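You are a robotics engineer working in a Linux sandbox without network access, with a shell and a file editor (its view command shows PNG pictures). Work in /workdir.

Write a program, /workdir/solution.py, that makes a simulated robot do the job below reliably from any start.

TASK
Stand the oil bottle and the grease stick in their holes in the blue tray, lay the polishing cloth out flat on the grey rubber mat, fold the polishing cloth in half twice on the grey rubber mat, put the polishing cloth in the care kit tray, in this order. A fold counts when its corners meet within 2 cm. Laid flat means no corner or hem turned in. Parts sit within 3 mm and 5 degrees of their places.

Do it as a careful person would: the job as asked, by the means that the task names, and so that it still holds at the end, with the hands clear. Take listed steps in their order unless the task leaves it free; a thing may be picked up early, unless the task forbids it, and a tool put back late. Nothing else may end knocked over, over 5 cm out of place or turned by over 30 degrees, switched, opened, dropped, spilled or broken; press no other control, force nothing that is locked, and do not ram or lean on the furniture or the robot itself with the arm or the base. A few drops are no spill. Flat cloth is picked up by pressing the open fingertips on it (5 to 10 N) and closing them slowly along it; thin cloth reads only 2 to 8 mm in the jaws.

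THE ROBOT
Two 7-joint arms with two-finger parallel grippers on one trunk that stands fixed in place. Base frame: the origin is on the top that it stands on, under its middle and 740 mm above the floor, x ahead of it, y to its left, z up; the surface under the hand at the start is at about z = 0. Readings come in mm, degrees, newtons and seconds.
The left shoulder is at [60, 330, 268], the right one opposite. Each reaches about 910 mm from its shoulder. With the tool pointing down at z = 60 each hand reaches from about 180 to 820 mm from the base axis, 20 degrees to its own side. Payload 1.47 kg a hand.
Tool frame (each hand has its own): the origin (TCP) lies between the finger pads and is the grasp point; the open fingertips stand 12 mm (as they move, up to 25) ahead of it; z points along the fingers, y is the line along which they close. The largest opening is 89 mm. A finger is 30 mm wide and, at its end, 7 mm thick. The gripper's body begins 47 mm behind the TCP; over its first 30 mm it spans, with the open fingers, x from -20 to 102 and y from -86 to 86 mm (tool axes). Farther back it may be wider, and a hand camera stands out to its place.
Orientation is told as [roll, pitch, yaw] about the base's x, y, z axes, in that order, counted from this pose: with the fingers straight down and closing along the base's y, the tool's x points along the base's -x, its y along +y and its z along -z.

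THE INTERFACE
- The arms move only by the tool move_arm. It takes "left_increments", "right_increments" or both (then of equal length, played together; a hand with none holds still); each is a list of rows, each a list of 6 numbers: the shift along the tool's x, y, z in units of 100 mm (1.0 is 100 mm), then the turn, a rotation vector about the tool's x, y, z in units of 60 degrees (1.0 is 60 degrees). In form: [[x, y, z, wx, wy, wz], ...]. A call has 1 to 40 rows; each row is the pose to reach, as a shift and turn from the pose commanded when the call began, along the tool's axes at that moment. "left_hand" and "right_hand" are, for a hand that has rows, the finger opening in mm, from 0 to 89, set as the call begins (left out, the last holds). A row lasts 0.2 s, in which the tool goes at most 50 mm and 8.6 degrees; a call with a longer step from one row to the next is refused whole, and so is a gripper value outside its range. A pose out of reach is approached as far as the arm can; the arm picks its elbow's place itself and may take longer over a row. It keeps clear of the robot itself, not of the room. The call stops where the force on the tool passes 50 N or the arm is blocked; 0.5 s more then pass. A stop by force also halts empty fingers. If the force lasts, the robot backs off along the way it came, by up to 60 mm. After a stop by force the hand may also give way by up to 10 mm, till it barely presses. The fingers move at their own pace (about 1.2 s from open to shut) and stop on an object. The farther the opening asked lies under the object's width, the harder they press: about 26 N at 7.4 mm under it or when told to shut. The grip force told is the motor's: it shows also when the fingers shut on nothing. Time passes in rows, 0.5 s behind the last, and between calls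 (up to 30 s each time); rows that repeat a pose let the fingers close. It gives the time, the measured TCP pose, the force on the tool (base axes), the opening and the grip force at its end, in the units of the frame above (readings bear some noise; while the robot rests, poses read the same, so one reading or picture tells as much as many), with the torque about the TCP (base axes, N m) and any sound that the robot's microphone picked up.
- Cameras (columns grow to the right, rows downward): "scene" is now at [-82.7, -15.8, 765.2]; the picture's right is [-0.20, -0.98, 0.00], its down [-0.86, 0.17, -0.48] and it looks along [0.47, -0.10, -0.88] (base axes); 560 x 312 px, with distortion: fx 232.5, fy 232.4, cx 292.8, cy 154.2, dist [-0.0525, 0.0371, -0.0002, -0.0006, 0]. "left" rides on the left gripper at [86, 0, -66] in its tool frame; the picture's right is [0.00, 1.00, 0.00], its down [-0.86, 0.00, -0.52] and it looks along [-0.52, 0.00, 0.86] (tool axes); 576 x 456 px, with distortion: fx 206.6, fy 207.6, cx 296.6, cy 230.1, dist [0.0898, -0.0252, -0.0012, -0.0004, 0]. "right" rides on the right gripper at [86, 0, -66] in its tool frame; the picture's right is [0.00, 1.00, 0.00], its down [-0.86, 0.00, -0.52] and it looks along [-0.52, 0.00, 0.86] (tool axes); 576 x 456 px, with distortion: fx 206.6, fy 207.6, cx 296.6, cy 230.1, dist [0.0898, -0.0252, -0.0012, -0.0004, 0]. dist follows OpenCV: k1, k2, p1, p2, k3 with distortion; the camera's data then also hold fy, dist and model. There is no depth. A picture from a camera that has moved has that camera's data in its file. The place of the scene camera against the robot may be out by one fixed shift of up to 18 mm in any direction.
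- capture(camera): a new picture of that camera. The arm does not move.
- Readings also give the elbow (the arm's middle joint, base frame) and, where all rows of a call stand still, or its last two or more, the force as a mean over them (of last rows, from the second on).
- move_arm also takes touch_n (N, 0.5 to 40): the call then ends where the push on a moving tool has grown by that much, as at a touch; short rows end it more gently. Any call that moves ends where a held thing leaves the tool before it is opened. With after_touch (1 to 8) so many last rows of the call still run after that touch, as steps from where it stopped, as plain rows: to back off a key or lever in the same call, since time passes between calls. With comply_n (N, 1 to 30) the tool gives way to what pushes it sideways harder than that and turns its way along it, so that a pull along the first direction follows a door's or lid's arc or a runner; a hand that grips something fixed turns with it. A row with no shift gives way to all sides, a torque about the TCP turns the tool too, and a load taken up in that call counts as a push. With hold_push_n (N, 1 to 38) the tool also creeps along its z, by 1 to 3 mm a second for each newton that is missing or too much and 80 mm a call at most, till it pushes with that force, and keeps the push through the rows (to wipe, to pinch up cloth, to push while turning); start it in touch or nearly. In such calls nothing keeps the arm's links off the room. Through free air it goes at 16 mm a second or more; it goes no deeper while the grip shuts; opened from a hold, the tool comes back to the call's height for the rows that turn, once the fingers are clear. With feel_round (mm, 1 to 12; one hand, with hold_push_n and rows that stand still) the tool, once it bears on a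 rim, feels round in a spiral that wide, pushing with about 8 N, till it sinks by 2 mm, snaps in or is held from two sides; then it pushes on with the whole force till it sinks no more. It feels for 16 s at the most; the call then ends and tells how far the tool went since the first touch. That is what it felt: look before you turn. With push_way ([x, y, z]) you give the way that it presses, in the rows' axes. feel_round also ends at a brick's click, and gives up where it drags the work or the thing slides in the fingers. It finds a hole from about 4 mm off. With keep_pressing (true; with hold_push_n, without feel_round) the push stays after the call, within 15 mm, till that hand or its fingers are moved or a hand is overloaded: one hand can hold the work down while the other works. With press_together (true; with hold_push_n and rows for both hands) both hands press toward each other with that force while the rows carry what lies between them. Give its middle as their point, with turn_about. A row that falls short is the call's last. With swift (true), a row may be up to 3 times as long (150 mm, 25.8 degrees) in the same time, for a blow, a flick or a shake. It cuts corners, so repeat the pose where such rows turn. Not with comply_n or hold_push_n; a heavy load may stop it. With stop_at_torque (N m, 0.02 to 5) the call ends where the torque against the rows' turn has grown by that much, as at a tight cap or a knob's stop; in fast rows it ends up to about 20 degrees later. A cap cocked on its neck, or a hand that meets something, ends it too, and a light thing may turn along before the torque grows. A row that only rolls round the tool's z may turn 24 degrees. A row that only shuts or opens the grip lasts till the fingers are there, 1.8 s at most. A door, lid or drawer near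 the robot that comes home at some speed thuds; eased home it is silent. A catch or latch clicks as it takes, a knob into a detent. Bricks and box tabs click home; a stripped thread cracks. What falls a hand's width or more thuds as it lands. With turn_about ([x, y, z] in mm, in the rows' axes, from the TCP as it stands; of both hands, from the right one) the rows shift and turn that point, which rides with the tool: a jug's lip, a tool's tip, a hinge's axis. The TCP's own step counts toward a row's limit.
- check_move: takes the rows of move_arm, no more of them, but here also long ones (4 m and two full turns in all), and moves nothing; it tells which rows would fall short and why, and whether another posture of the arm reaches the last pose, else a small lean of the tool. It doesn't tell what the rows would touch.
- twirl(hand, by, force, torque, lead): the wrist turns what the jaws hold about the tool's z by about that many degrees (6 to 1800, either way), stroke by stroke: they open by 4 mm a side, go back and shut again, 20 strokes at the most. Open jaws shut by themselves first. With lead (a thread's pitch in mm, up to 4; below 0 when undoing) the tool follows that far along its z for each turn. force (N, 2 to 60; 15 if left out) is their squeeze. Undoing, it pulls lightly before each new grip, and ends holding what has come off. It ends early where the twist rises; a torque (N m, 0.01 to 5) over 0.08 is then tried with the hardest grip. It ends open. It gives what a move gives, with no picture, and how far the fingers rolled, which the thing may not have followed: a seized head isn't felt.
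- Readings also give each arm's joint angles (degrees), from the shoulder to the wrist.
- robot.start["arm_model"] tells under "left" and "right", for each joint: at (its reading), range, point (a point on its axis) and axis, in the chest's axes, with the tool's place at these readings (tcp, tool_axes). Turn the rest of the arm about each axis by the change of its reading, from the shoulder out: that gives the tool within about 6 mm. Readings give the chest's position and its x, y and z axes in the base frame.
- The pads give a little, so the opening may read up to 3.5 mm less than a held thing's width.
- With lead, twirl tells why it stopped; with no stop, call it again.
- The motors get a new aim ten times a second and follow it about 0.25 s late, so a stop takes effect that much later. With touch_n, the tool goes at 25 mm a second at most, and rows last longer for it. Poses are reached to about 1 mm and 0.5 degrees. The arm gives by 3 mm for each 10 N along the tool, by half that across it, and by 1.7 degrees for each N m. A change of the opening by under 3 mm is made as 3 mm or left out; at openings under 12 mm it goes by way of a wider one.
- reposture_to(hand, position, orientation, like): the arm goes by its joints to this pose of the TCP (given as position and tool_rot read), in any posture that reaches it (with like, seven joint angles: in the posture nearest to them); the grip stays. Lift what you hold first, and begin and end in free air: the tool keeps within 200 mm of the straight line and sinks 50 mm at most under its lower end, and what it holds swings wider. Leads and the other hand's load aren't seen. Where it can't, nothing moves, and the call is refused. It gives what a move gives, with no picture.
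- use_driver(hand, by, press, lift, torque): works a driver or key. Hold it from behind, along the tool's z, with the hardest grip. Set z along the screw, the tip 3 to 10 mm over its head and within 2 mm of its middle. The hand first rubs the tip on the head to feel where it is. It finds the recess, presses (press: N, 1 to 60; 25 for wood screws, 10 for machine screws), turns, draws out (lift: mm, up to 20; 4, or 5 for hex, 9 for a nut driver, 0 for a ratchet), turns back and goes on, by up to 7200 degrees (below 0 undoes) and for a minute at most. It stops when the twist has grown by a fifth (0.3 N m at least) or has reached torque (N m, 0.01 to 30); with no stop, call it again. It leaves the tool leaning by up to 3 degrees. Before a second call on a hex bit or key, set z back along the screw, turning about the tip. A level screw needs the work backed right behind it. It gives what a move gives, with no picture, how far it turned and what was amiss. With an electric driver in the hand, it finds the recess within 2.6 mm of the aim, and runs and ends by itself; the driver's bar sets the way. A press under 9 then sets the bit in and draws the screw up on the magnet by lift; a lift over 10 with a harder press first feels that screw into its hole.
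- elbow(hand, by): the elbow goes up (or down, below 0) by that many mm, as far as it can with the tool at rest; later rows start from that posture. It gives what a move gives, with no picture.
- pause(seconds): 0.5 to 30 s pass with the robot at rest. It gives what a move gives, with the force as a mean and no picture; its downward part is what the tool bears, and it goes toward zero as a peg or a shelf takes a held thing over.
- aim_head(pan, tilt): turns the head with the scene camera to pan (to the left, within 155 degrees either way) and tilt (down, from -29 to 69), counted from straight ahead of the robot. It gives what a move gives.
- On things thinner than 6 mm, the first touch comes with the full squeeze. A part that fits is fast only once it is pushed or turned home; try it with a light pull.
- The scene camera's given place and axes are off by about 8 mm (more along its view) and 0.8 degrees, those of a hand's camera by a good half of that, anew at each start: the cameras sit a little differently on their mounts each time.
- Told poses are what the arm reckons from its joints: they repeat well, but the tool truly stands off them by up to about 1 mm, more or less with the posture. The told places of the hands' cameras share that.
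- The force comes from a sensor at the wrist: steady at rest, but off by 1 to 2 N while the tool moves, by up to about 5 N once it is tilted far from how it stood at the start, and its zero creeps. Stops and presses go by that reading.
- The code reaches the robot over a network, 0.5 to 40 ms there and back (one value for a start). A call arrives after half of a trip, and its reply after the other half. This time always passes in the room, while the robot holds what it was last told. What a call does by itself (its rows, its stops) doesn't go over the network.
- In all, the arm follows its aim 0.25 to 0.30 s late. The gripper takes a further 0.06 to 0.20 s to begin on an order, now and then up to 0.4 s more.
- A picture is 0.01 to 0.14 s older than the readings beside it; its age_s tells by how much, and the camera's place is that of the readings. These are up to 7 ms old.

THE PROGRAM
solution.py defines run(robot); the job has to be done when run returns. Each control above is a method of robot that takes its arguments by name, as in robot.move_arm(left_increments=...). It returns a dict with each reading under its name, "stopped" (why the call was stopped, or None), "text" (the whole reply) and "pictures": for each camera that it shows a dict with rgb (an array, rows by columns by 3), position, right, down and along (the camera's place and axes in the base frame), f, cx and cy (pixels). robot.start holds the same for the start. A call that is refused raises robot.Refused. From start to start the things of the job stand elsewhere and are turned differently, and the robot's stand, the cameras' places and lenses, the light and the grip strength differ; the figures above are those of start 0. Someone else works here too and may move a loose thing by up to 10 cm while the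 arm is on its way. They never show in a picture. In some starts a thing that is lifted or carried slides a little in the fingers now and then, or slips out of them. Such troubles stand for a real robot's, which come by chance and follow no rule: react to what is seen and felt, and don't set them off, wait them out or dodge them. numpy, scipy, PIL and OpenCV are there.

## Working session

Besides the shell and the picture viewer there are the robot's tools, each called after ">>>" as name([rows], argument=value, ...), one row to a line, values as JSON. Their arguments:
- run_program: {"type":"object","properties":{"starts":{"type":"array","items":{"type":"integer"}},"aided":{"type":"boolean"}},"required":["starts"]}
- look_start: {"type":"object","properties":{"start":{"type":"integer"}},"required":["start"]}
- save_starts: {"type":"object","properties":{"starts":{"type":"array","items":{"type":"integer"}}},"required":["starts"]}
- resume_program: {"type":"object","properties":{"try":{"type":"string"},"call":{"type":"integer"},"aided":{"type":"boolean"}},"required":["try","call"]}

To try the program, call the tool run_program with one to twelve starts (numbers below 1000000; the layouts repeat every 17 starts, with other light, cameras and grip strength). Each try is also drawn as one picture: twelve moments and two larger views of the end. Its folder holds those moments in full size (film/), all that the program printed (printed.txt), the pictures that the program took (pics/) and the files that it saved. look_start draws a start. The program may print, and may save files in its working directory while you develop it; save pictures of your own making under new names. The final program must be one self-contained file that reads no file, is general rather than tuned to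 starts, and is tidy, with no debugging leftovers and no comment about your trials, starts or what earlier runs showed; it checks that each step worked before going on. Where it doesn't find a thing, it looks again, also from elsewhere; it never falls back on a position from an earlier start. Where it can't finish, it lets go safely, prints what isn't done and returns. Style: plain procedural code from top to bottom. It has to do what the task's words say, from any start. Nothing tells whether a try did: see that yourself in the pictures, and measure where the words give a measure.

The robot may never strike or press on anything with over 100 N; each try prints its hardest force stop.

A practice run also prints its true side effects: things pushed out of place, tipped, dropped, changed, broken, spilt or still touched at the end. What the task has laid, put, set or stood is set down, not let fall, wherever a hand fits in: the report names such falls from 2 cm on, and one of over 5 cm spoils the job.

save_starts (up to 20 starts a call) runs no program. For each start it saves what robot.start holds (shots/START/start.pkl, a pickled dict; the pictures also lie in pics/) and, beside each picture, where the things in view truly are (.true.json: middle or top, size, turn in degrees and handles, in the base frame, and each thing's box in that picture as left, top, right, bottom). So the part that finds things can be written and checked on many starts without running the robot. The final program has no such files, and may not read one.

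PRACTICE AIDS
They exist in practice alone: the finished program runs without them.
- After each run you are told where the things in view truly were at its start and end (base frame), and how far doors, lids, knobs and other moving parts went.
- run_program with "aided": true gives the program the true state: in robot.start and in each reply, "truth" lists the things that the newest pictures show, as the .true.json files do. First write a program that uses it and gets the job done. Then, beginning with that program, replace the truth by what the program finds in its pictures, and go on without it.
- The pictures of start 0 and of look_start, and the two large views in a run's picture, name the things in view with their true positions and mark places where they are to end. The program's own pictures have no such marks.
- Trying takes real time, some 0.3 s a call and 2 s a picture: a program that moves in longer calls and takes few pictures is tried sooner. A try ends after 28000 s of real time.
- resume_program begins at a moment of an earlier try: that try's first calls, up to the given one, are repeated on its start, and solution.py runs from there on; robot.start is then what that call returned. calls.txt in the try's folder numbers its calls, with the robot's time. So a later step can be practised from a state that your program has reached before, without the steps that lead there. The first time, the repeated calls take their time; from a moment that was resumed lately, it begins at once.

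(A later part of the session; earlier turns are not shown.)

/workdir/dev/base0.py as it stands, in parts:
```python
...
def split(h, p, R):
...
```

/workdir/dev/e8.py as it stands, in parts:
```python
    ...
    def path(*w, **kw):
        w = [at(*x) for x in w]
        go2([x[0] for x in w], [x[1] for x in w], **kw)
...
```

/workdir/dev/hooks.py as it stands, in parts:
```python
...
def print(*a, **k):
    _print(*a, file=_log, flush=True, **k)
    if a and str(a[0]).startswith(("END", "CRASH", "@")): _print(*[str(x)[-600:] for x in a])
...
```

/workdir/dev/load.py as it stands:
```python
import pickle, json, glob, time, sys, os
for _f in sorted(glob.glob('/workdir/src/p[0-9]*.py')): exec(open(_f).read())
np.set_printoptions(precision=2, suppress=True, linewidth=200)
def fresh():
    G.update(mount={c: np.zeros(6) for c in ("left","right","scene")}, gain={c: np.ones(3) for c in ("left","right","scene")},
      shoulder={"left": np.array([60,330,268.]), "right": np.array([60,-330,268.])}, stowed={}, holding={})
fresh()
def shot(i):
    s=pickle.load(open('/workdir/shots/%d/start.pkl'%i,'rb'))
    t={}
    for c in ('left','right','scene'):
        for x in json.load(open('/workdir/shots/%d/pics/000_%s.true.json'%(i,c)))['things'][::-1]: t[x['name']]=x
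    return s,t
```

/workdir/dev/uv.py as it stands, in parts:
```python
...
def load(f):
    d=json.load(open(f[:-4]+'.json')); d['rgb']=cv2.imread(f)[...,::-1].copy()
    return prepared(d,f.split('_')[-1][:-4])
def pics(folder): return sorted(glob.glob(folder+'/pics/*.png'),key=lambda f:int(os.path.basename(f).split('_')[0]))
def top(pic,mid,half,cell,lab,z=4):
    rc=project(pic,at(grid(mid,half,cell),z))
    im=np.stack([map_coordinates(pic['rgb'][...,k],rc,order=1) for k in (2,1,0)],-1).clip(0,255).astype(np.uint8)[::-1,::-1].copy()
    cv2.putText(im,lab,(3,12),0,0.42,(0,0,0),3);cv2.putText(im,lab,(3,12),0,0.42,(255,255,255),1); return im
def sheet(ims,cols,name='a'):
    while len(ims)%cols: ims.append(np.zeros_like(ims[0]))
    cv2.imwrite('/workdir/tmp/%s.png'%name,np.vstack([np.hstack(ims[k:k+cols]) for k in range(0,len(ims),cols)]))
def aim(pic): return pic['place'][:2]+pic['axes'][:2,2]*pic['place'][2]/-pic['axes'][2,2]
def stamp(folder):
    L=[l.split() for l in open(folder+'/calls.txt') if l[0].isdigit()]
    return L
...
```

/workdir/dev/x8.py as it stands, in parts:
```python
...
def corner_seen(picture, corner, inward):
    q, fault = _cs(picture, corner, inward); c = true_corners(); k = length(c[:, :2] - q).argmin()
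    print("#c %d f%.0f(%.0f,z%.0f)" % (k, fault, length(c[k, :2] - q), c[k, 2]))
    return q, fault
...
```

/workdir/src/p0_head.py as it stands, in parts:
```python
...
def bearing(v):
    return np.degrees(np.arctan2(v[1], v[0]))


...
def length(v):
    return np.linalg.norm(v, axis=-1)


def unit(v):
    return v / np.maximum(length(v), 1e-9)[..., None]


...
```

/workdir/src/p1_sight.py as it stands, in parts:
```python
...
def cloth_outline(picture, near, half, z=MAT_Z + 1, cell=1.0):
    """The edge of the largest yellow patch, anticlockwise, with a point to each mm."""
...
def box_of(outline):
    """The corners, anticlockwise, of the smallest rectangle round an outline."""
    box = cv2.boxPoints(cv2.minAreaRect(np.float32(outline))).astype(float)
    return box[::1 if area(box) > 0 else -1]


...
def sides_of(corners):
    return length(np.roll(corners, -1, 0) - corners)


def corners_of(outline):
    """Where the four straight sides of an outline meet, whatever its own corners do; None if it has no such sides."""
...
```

View /workdir/tmp/u152.png

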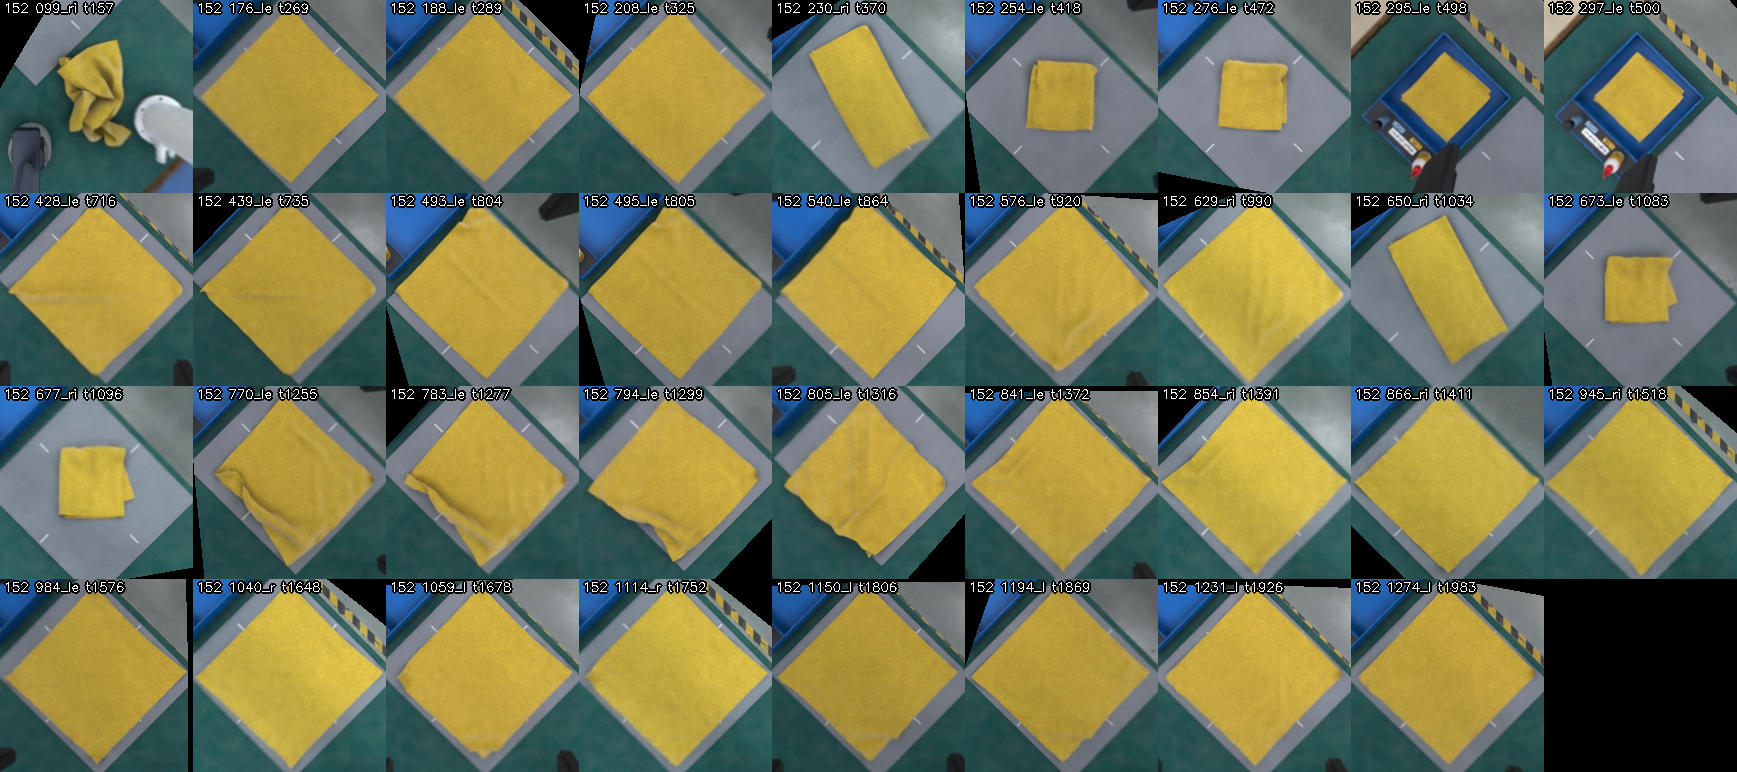

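View /workdir/tmp/u155.png

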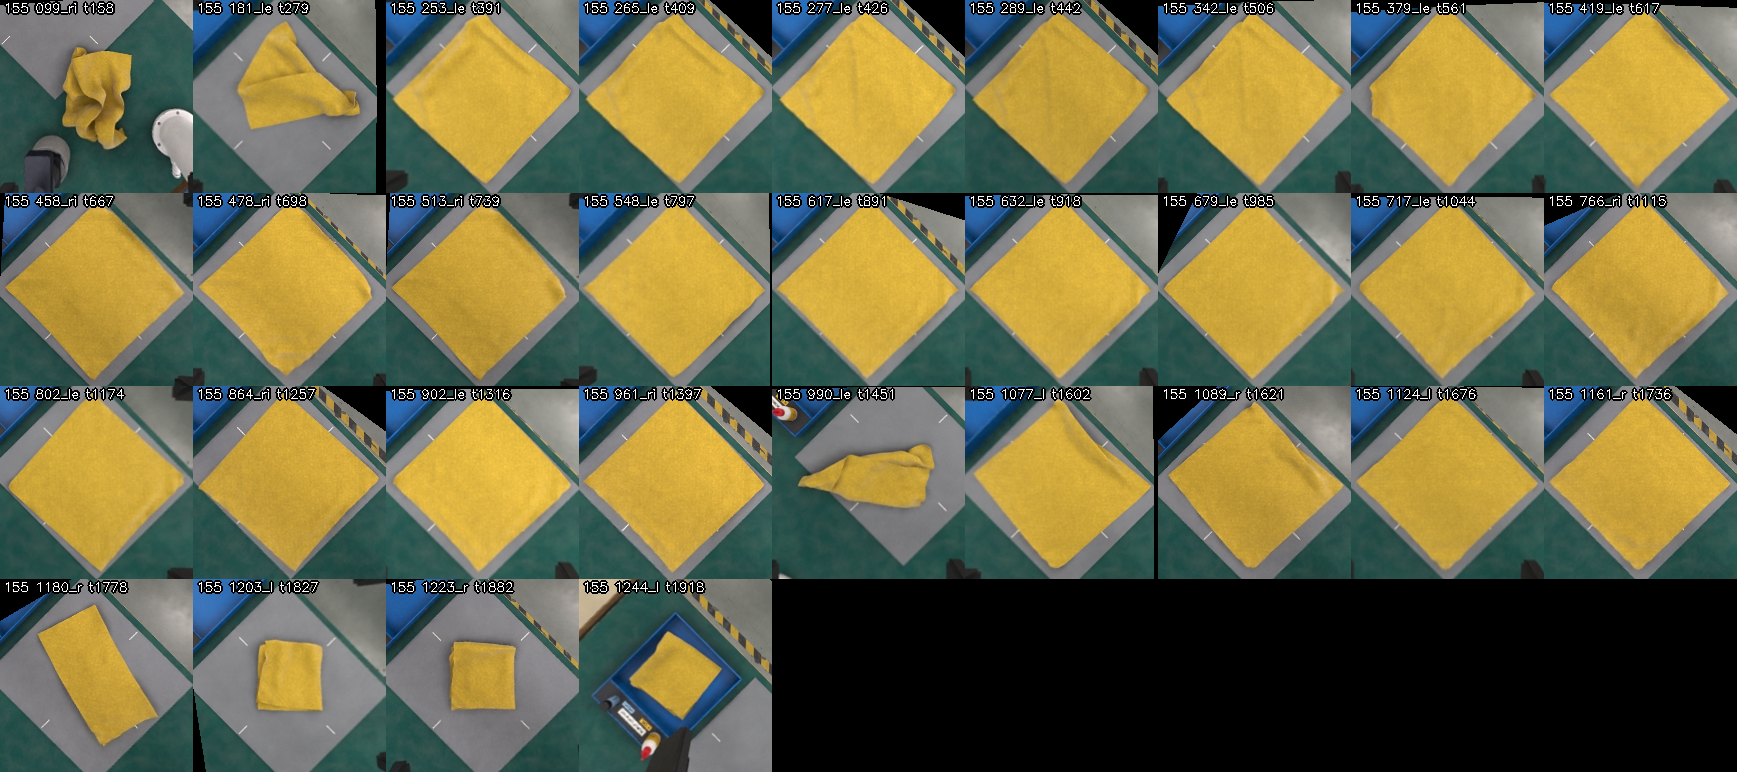

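View /workdir/tmp/u157.png

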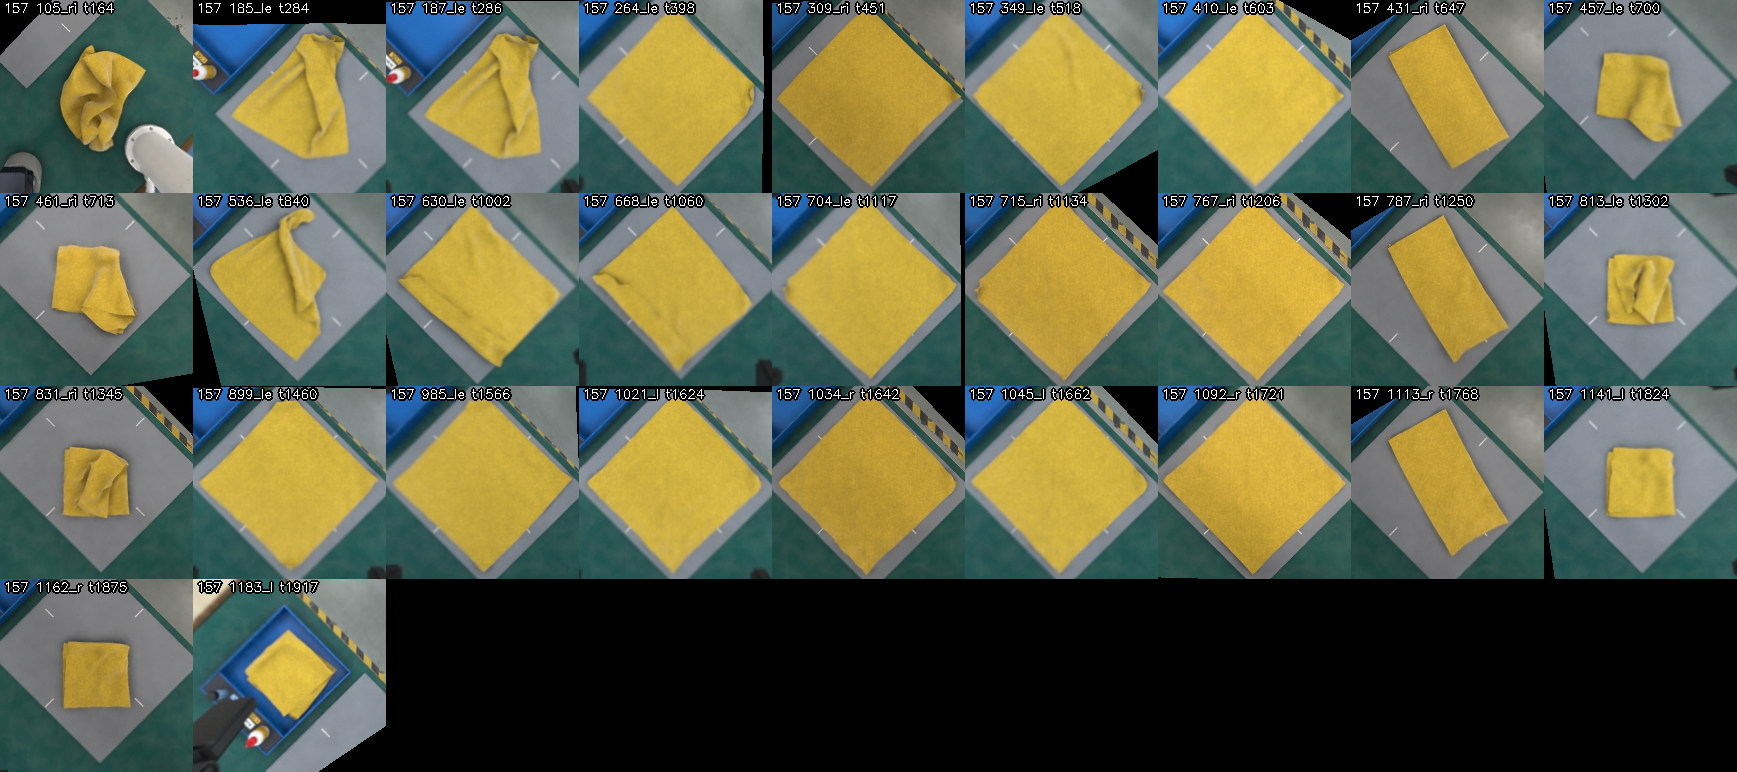

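View /workdir/tmp/u158.png

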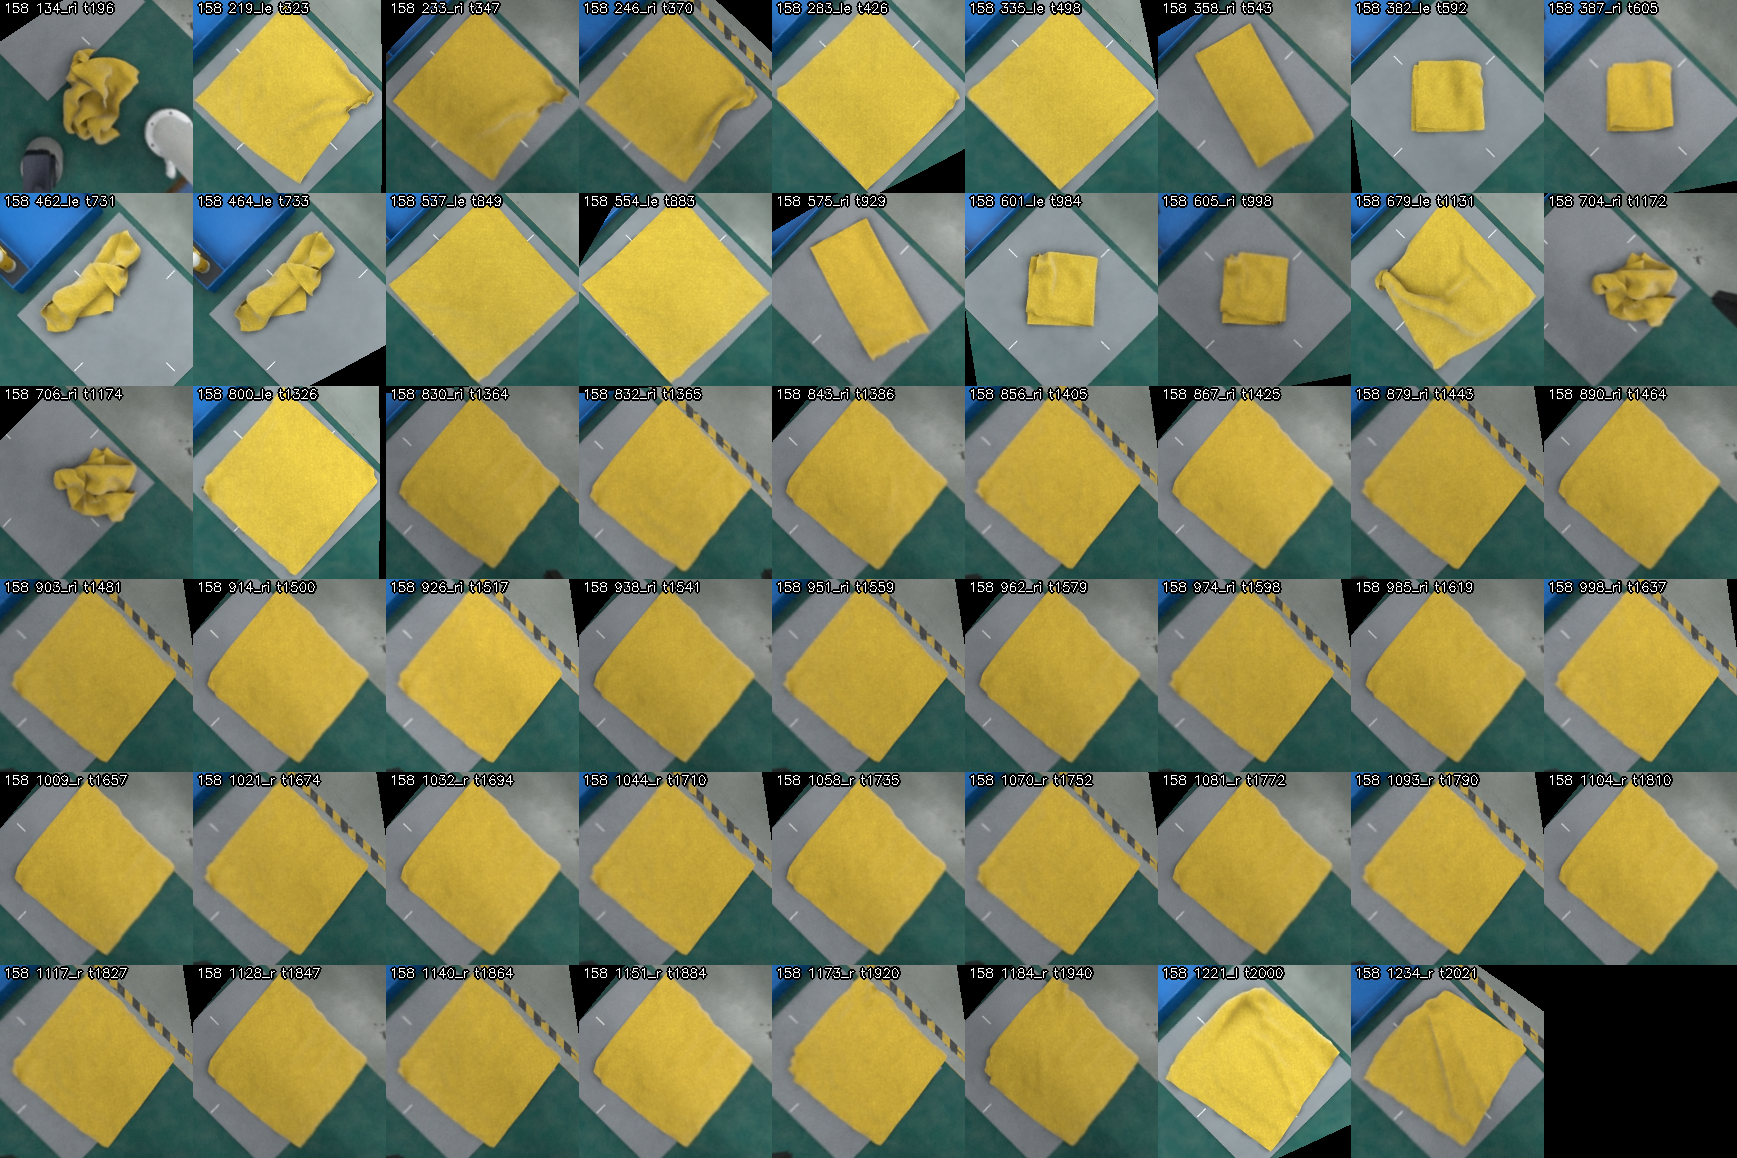

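```bash
cd /workdir; cat > dev/uc.py <<'E'
__name__='x'; exec(open('/workdir/dev/uv.py').read())
import sys
def corner_pics(st):
    folder=glob.glob('/workdir/runs/09[1-9]_start'+st)[0]; fs=[f for f in pics(folder) if not os.path.basename(f).startswith('000')]
    caps=[float(l[1]) for l in stamp(folder) if l[3]=='capture']
    mat=np.array((421,4) if int(st)%17 in(1,2,5,15,16) else (295,200) if int(st)%17==3 else (491,4),float); last=None
    for f,t in zip(fs,caps):
        if t<200 or 'scene' in f: continue
        d=json.load(open(f[:-4]+'.json'))
        if d['position'][2]>395: last=f; continue
        if abs(d['position'][2]-171)>3 or last is None: continue
        big=load(last); o=cloth_outline(big,aim(big),420); cs=None if o is None else corners_of(o)
        if cs is None or sides_of(cs).min()<300: continue
        pic=load(f); c=min(cs,key=lambda c:length(c-pic['place'][:2])); inw=unit(cs.mean(0)-c)
        try: c2,fault=corner_seen(pic,c,inw)
        except RuntimeError: c2,fault=c,-1
        yield f,t,pic,c2,inw,fault,mat
for st in sys.argv[1:]:
    ims=[]
    for f,t,pic,c,inw,fault,mat in corner_pics(st):
        k='FLNR'[int(round(bearing(c-mat)/90))%4]
        ims.append(top(pic,c+25*inw,55,0.7,'%s t%.0f %s%s f%.0f'%(st,t,k,pic['camera'][0],fault)))
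    sheet(ims,11,'c'+st)
E
(python3 dev/uc.py 152 150 & python3 dev/uc.py 155 157; wait); python3 - <<'E'
__name__='x'; exec(open('/workdir/dev/uv.py').read())
ims=[]
for st in ('160','155','153','154','157','159'):
    folder='/workdir/runs/091_start'+st; fs=pics(folder)
    for f in ([x for x in fs if 'scene' not in x][-9:] if st=='160' else fs[-1:]):
        pic=load(f); o=cloth_outline(pic,aim(pic),300,8,2)
        if o is None: continue
        ims.append(top(pic,box_of(o).mean(0) if pic['place'][2]>300 else aim(pic),135 if pic['place'][2]>300 else 90,0.8 if pic['place'][2]>300 else 0.5333,st+' '+os.path.basename(f),8)[:338,:338])
sheet(ims,5,'a')
E
```

```text
(no output)
```

View /workdir/tmp/c152.png

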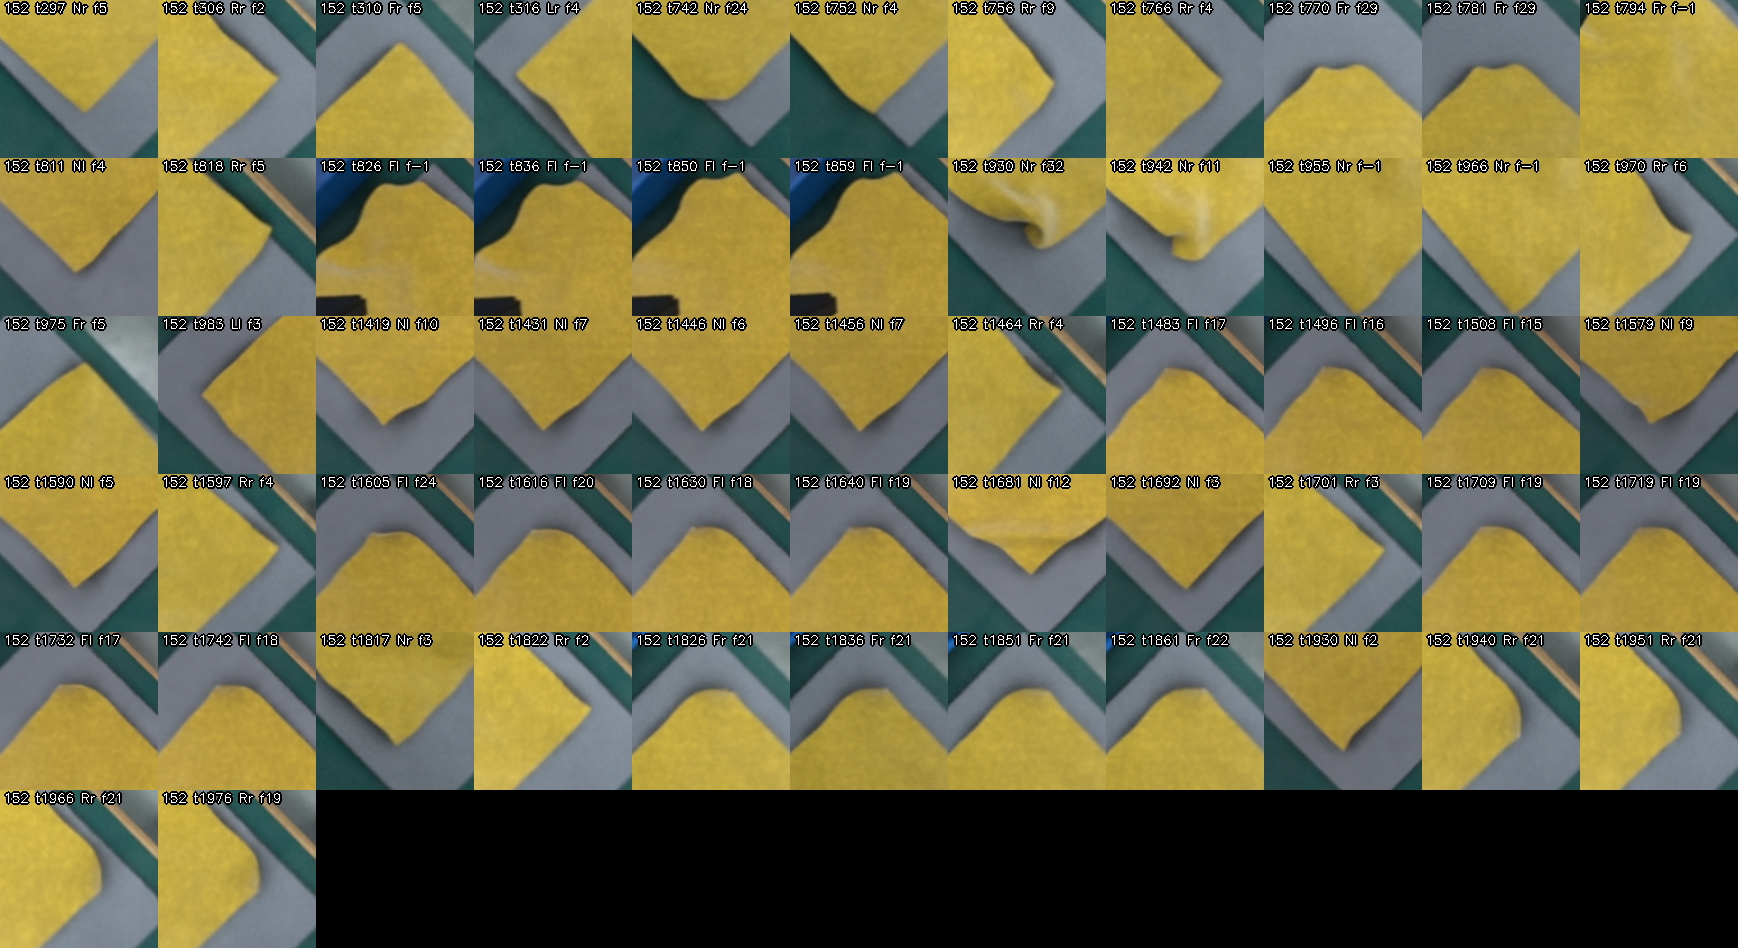

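View /workdir/tmp/c155.png

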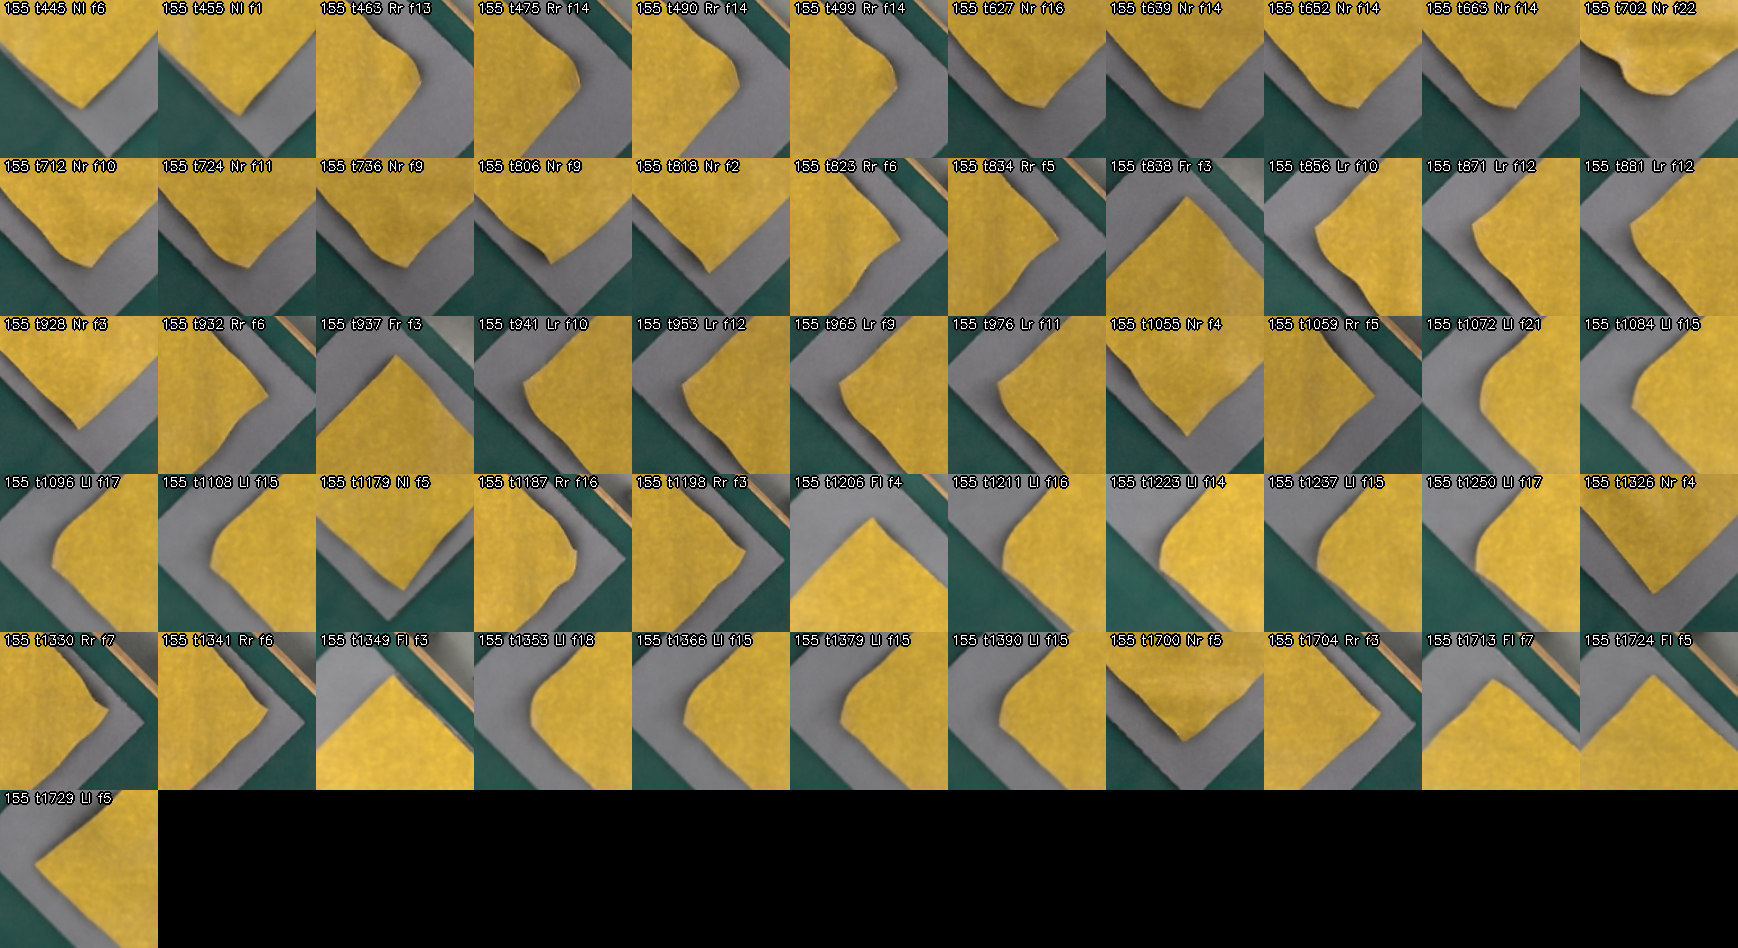

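View /workdir/tmp/a.png

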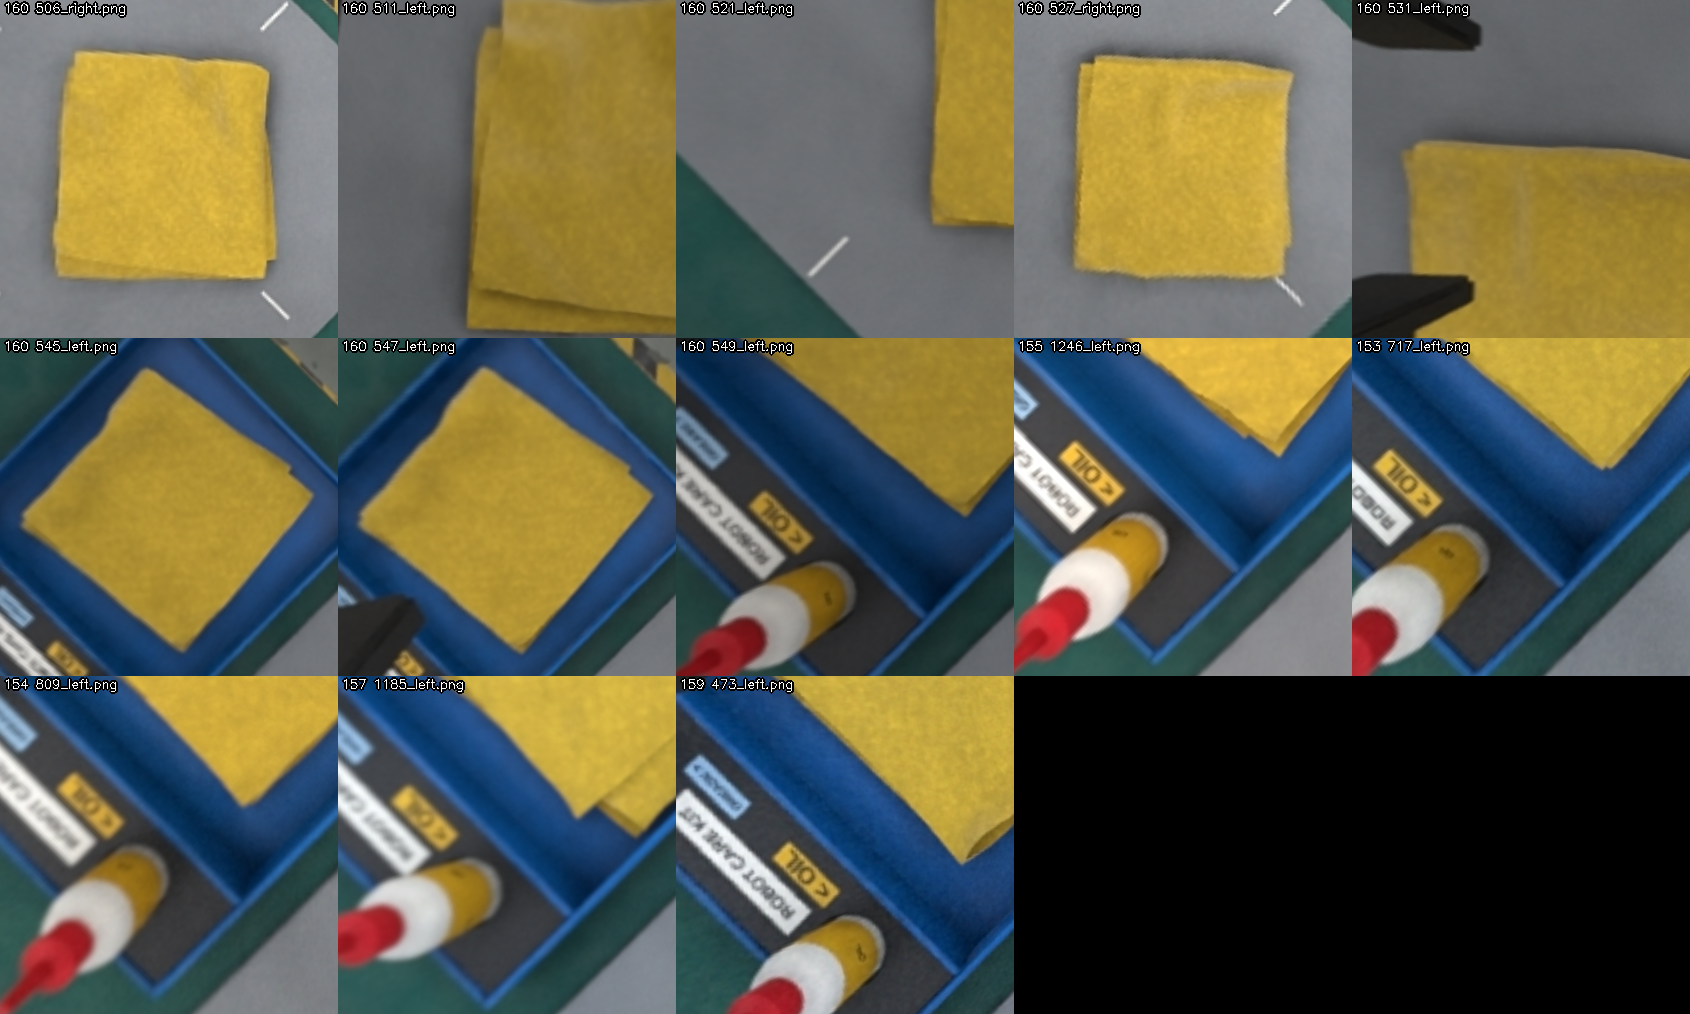

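```bash
cd /workdir; python3 dev/uv.py 156 & python3 - <<'E'
__name__='x'; exec(open('/workdir/dev/uv.py').read())
folder='/workdir/runs/091_start156'; fs=[f for f in pics(folder) if not os.path.basename(f).startswith('000')]
caps=[float(l[1]) for l in stamp(folder) if l[3]=='capture']
for f,t in zip(fs,caps):
    if 690<t<775 or 290<t<325: d=json.load(open(f[:-4]+'.json')); print(t,os.path.basename(f),d['position'],np.round(d['along'],2))
print([' '.join(l[1:4:2]) for l in stamp(folder) if 732<float(l[1])<752])
# fold-2 hem pictures
ims=[]
for st,ts in (('157',(647,1250,1768)),('152',(370,1034)),('158',(543,929)),('154',(520,880,1200)),('160',(700,)),('161',(600,))):
    folder='/workdir/runs/091_start'+st; fs=[f for f in pics(folder) if not os.path.basename(f).startswith('000')]
    caps=[float(l[1]) for l in stamp(folder) if l[3]=='capture']; Z=[json.load(open(f[:-4]+'.json'))['position'][2] for f in fs]
    for k in range(1,len(fs)-3):
        if Z[k]>395 and Z[k+1]<150 and Z[k+2]<110 and fs[k+1].split('_')[-1]==fs[k+2].split('_')[-1] and caps[k]>250:
            big=load(fs[k]); o=cloth_outline(big,aim(big),420)
            ims.append(top(big,box_of(o).mean(0),200,1.7,'%s t%.0f'%(st,caps[k]))[:236,:236])
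            for j in (1,2): ims.append(cv2.resize(cv2.imread(fs[k+j])[150:386,178:414],(236,236)))
            big=load(fs[k+3]); o=cloth_outline(big,aim(big),420)
            ims.append(top(big,box_of(o).mean(0),130,1.1,'t%.0f'%caps[k+3])[:236,:236])
sheet(ims,8,'a')
E
wait
```

```text
311.0 197_left.png [450.5, 187.4, 410.2] [-0.52  0.02 -0.85]
724.6 514_left.png [398.3, 303.2, 409.7] [-0.37 -0.37 -0.85]
731.4 519_left.png [238.5, 450.1, 119.0] [-0.6  -0.67 -0.44]
731.4 520_right.png [242.9, -14.6, 178.3] [-0.39  0.34 -0.86]
742.9 528_left.png [424.6, 322.9, 412.2] [-0.34 -0.39 -0.85]
749.4 532_left.png [238.4, 450.9, 118.9] [-0.59 -0.67 -0.45]
749.4 533_right.png [244.5, -15.2, 177.5] [-0.39  0.34 -0.86]
760.7 542_left.png [433.1, 307.5, 410.4] [-0.34 -0.39 -0.85]
767.2 546_left.png [237.7, 450.6, 118.9] [-0.59 -0.67 -0.45]
767.2 547_right.png [246.7, -14.2, 177.6] [-0.39  0.34 -0.86]
['732.2 move_arm', '733.3 move_arm', '734.3 move_arm', '735.4 move_arm', '736.4 move_arm', '740.5 move_arm', '742.8 move_arm', '742.9 capture', '745.2 move_arm', '745.2 check_move', '749.3 move_arm', '749.4 capture', '749.4 capture', '750.2 move_arm', '751.3 move_arm']
```

View /workdir/tmp/a.png

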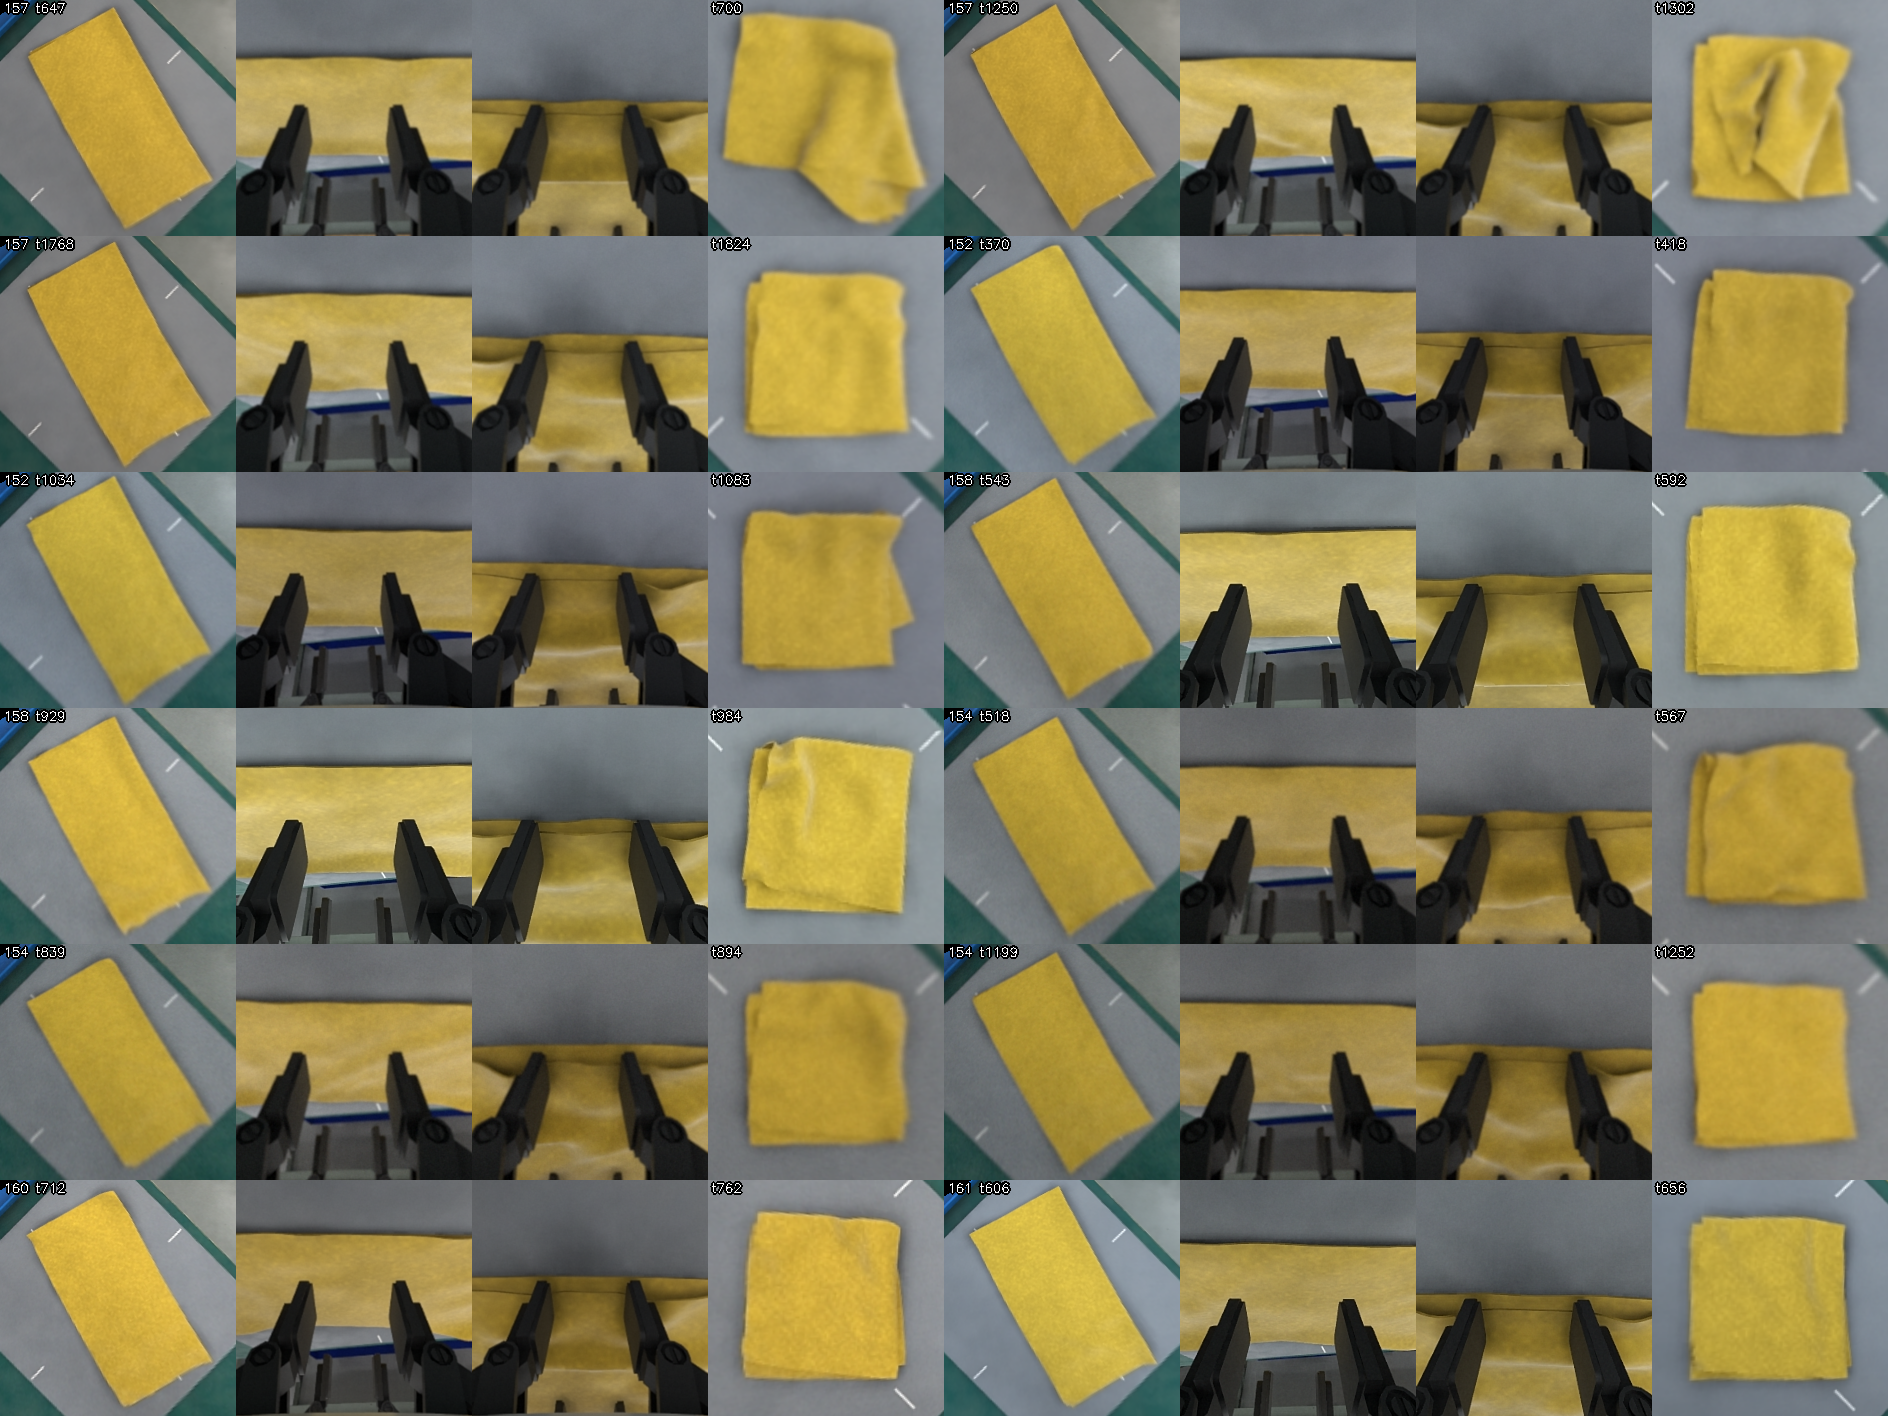

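```bash
cd /workdir; python3 -c "
import cv2; a=cv2.imread('tmp/u156.png'); cv2.imwrite('tmp/b.png',a[:386])"
```

```text
(no output)
```

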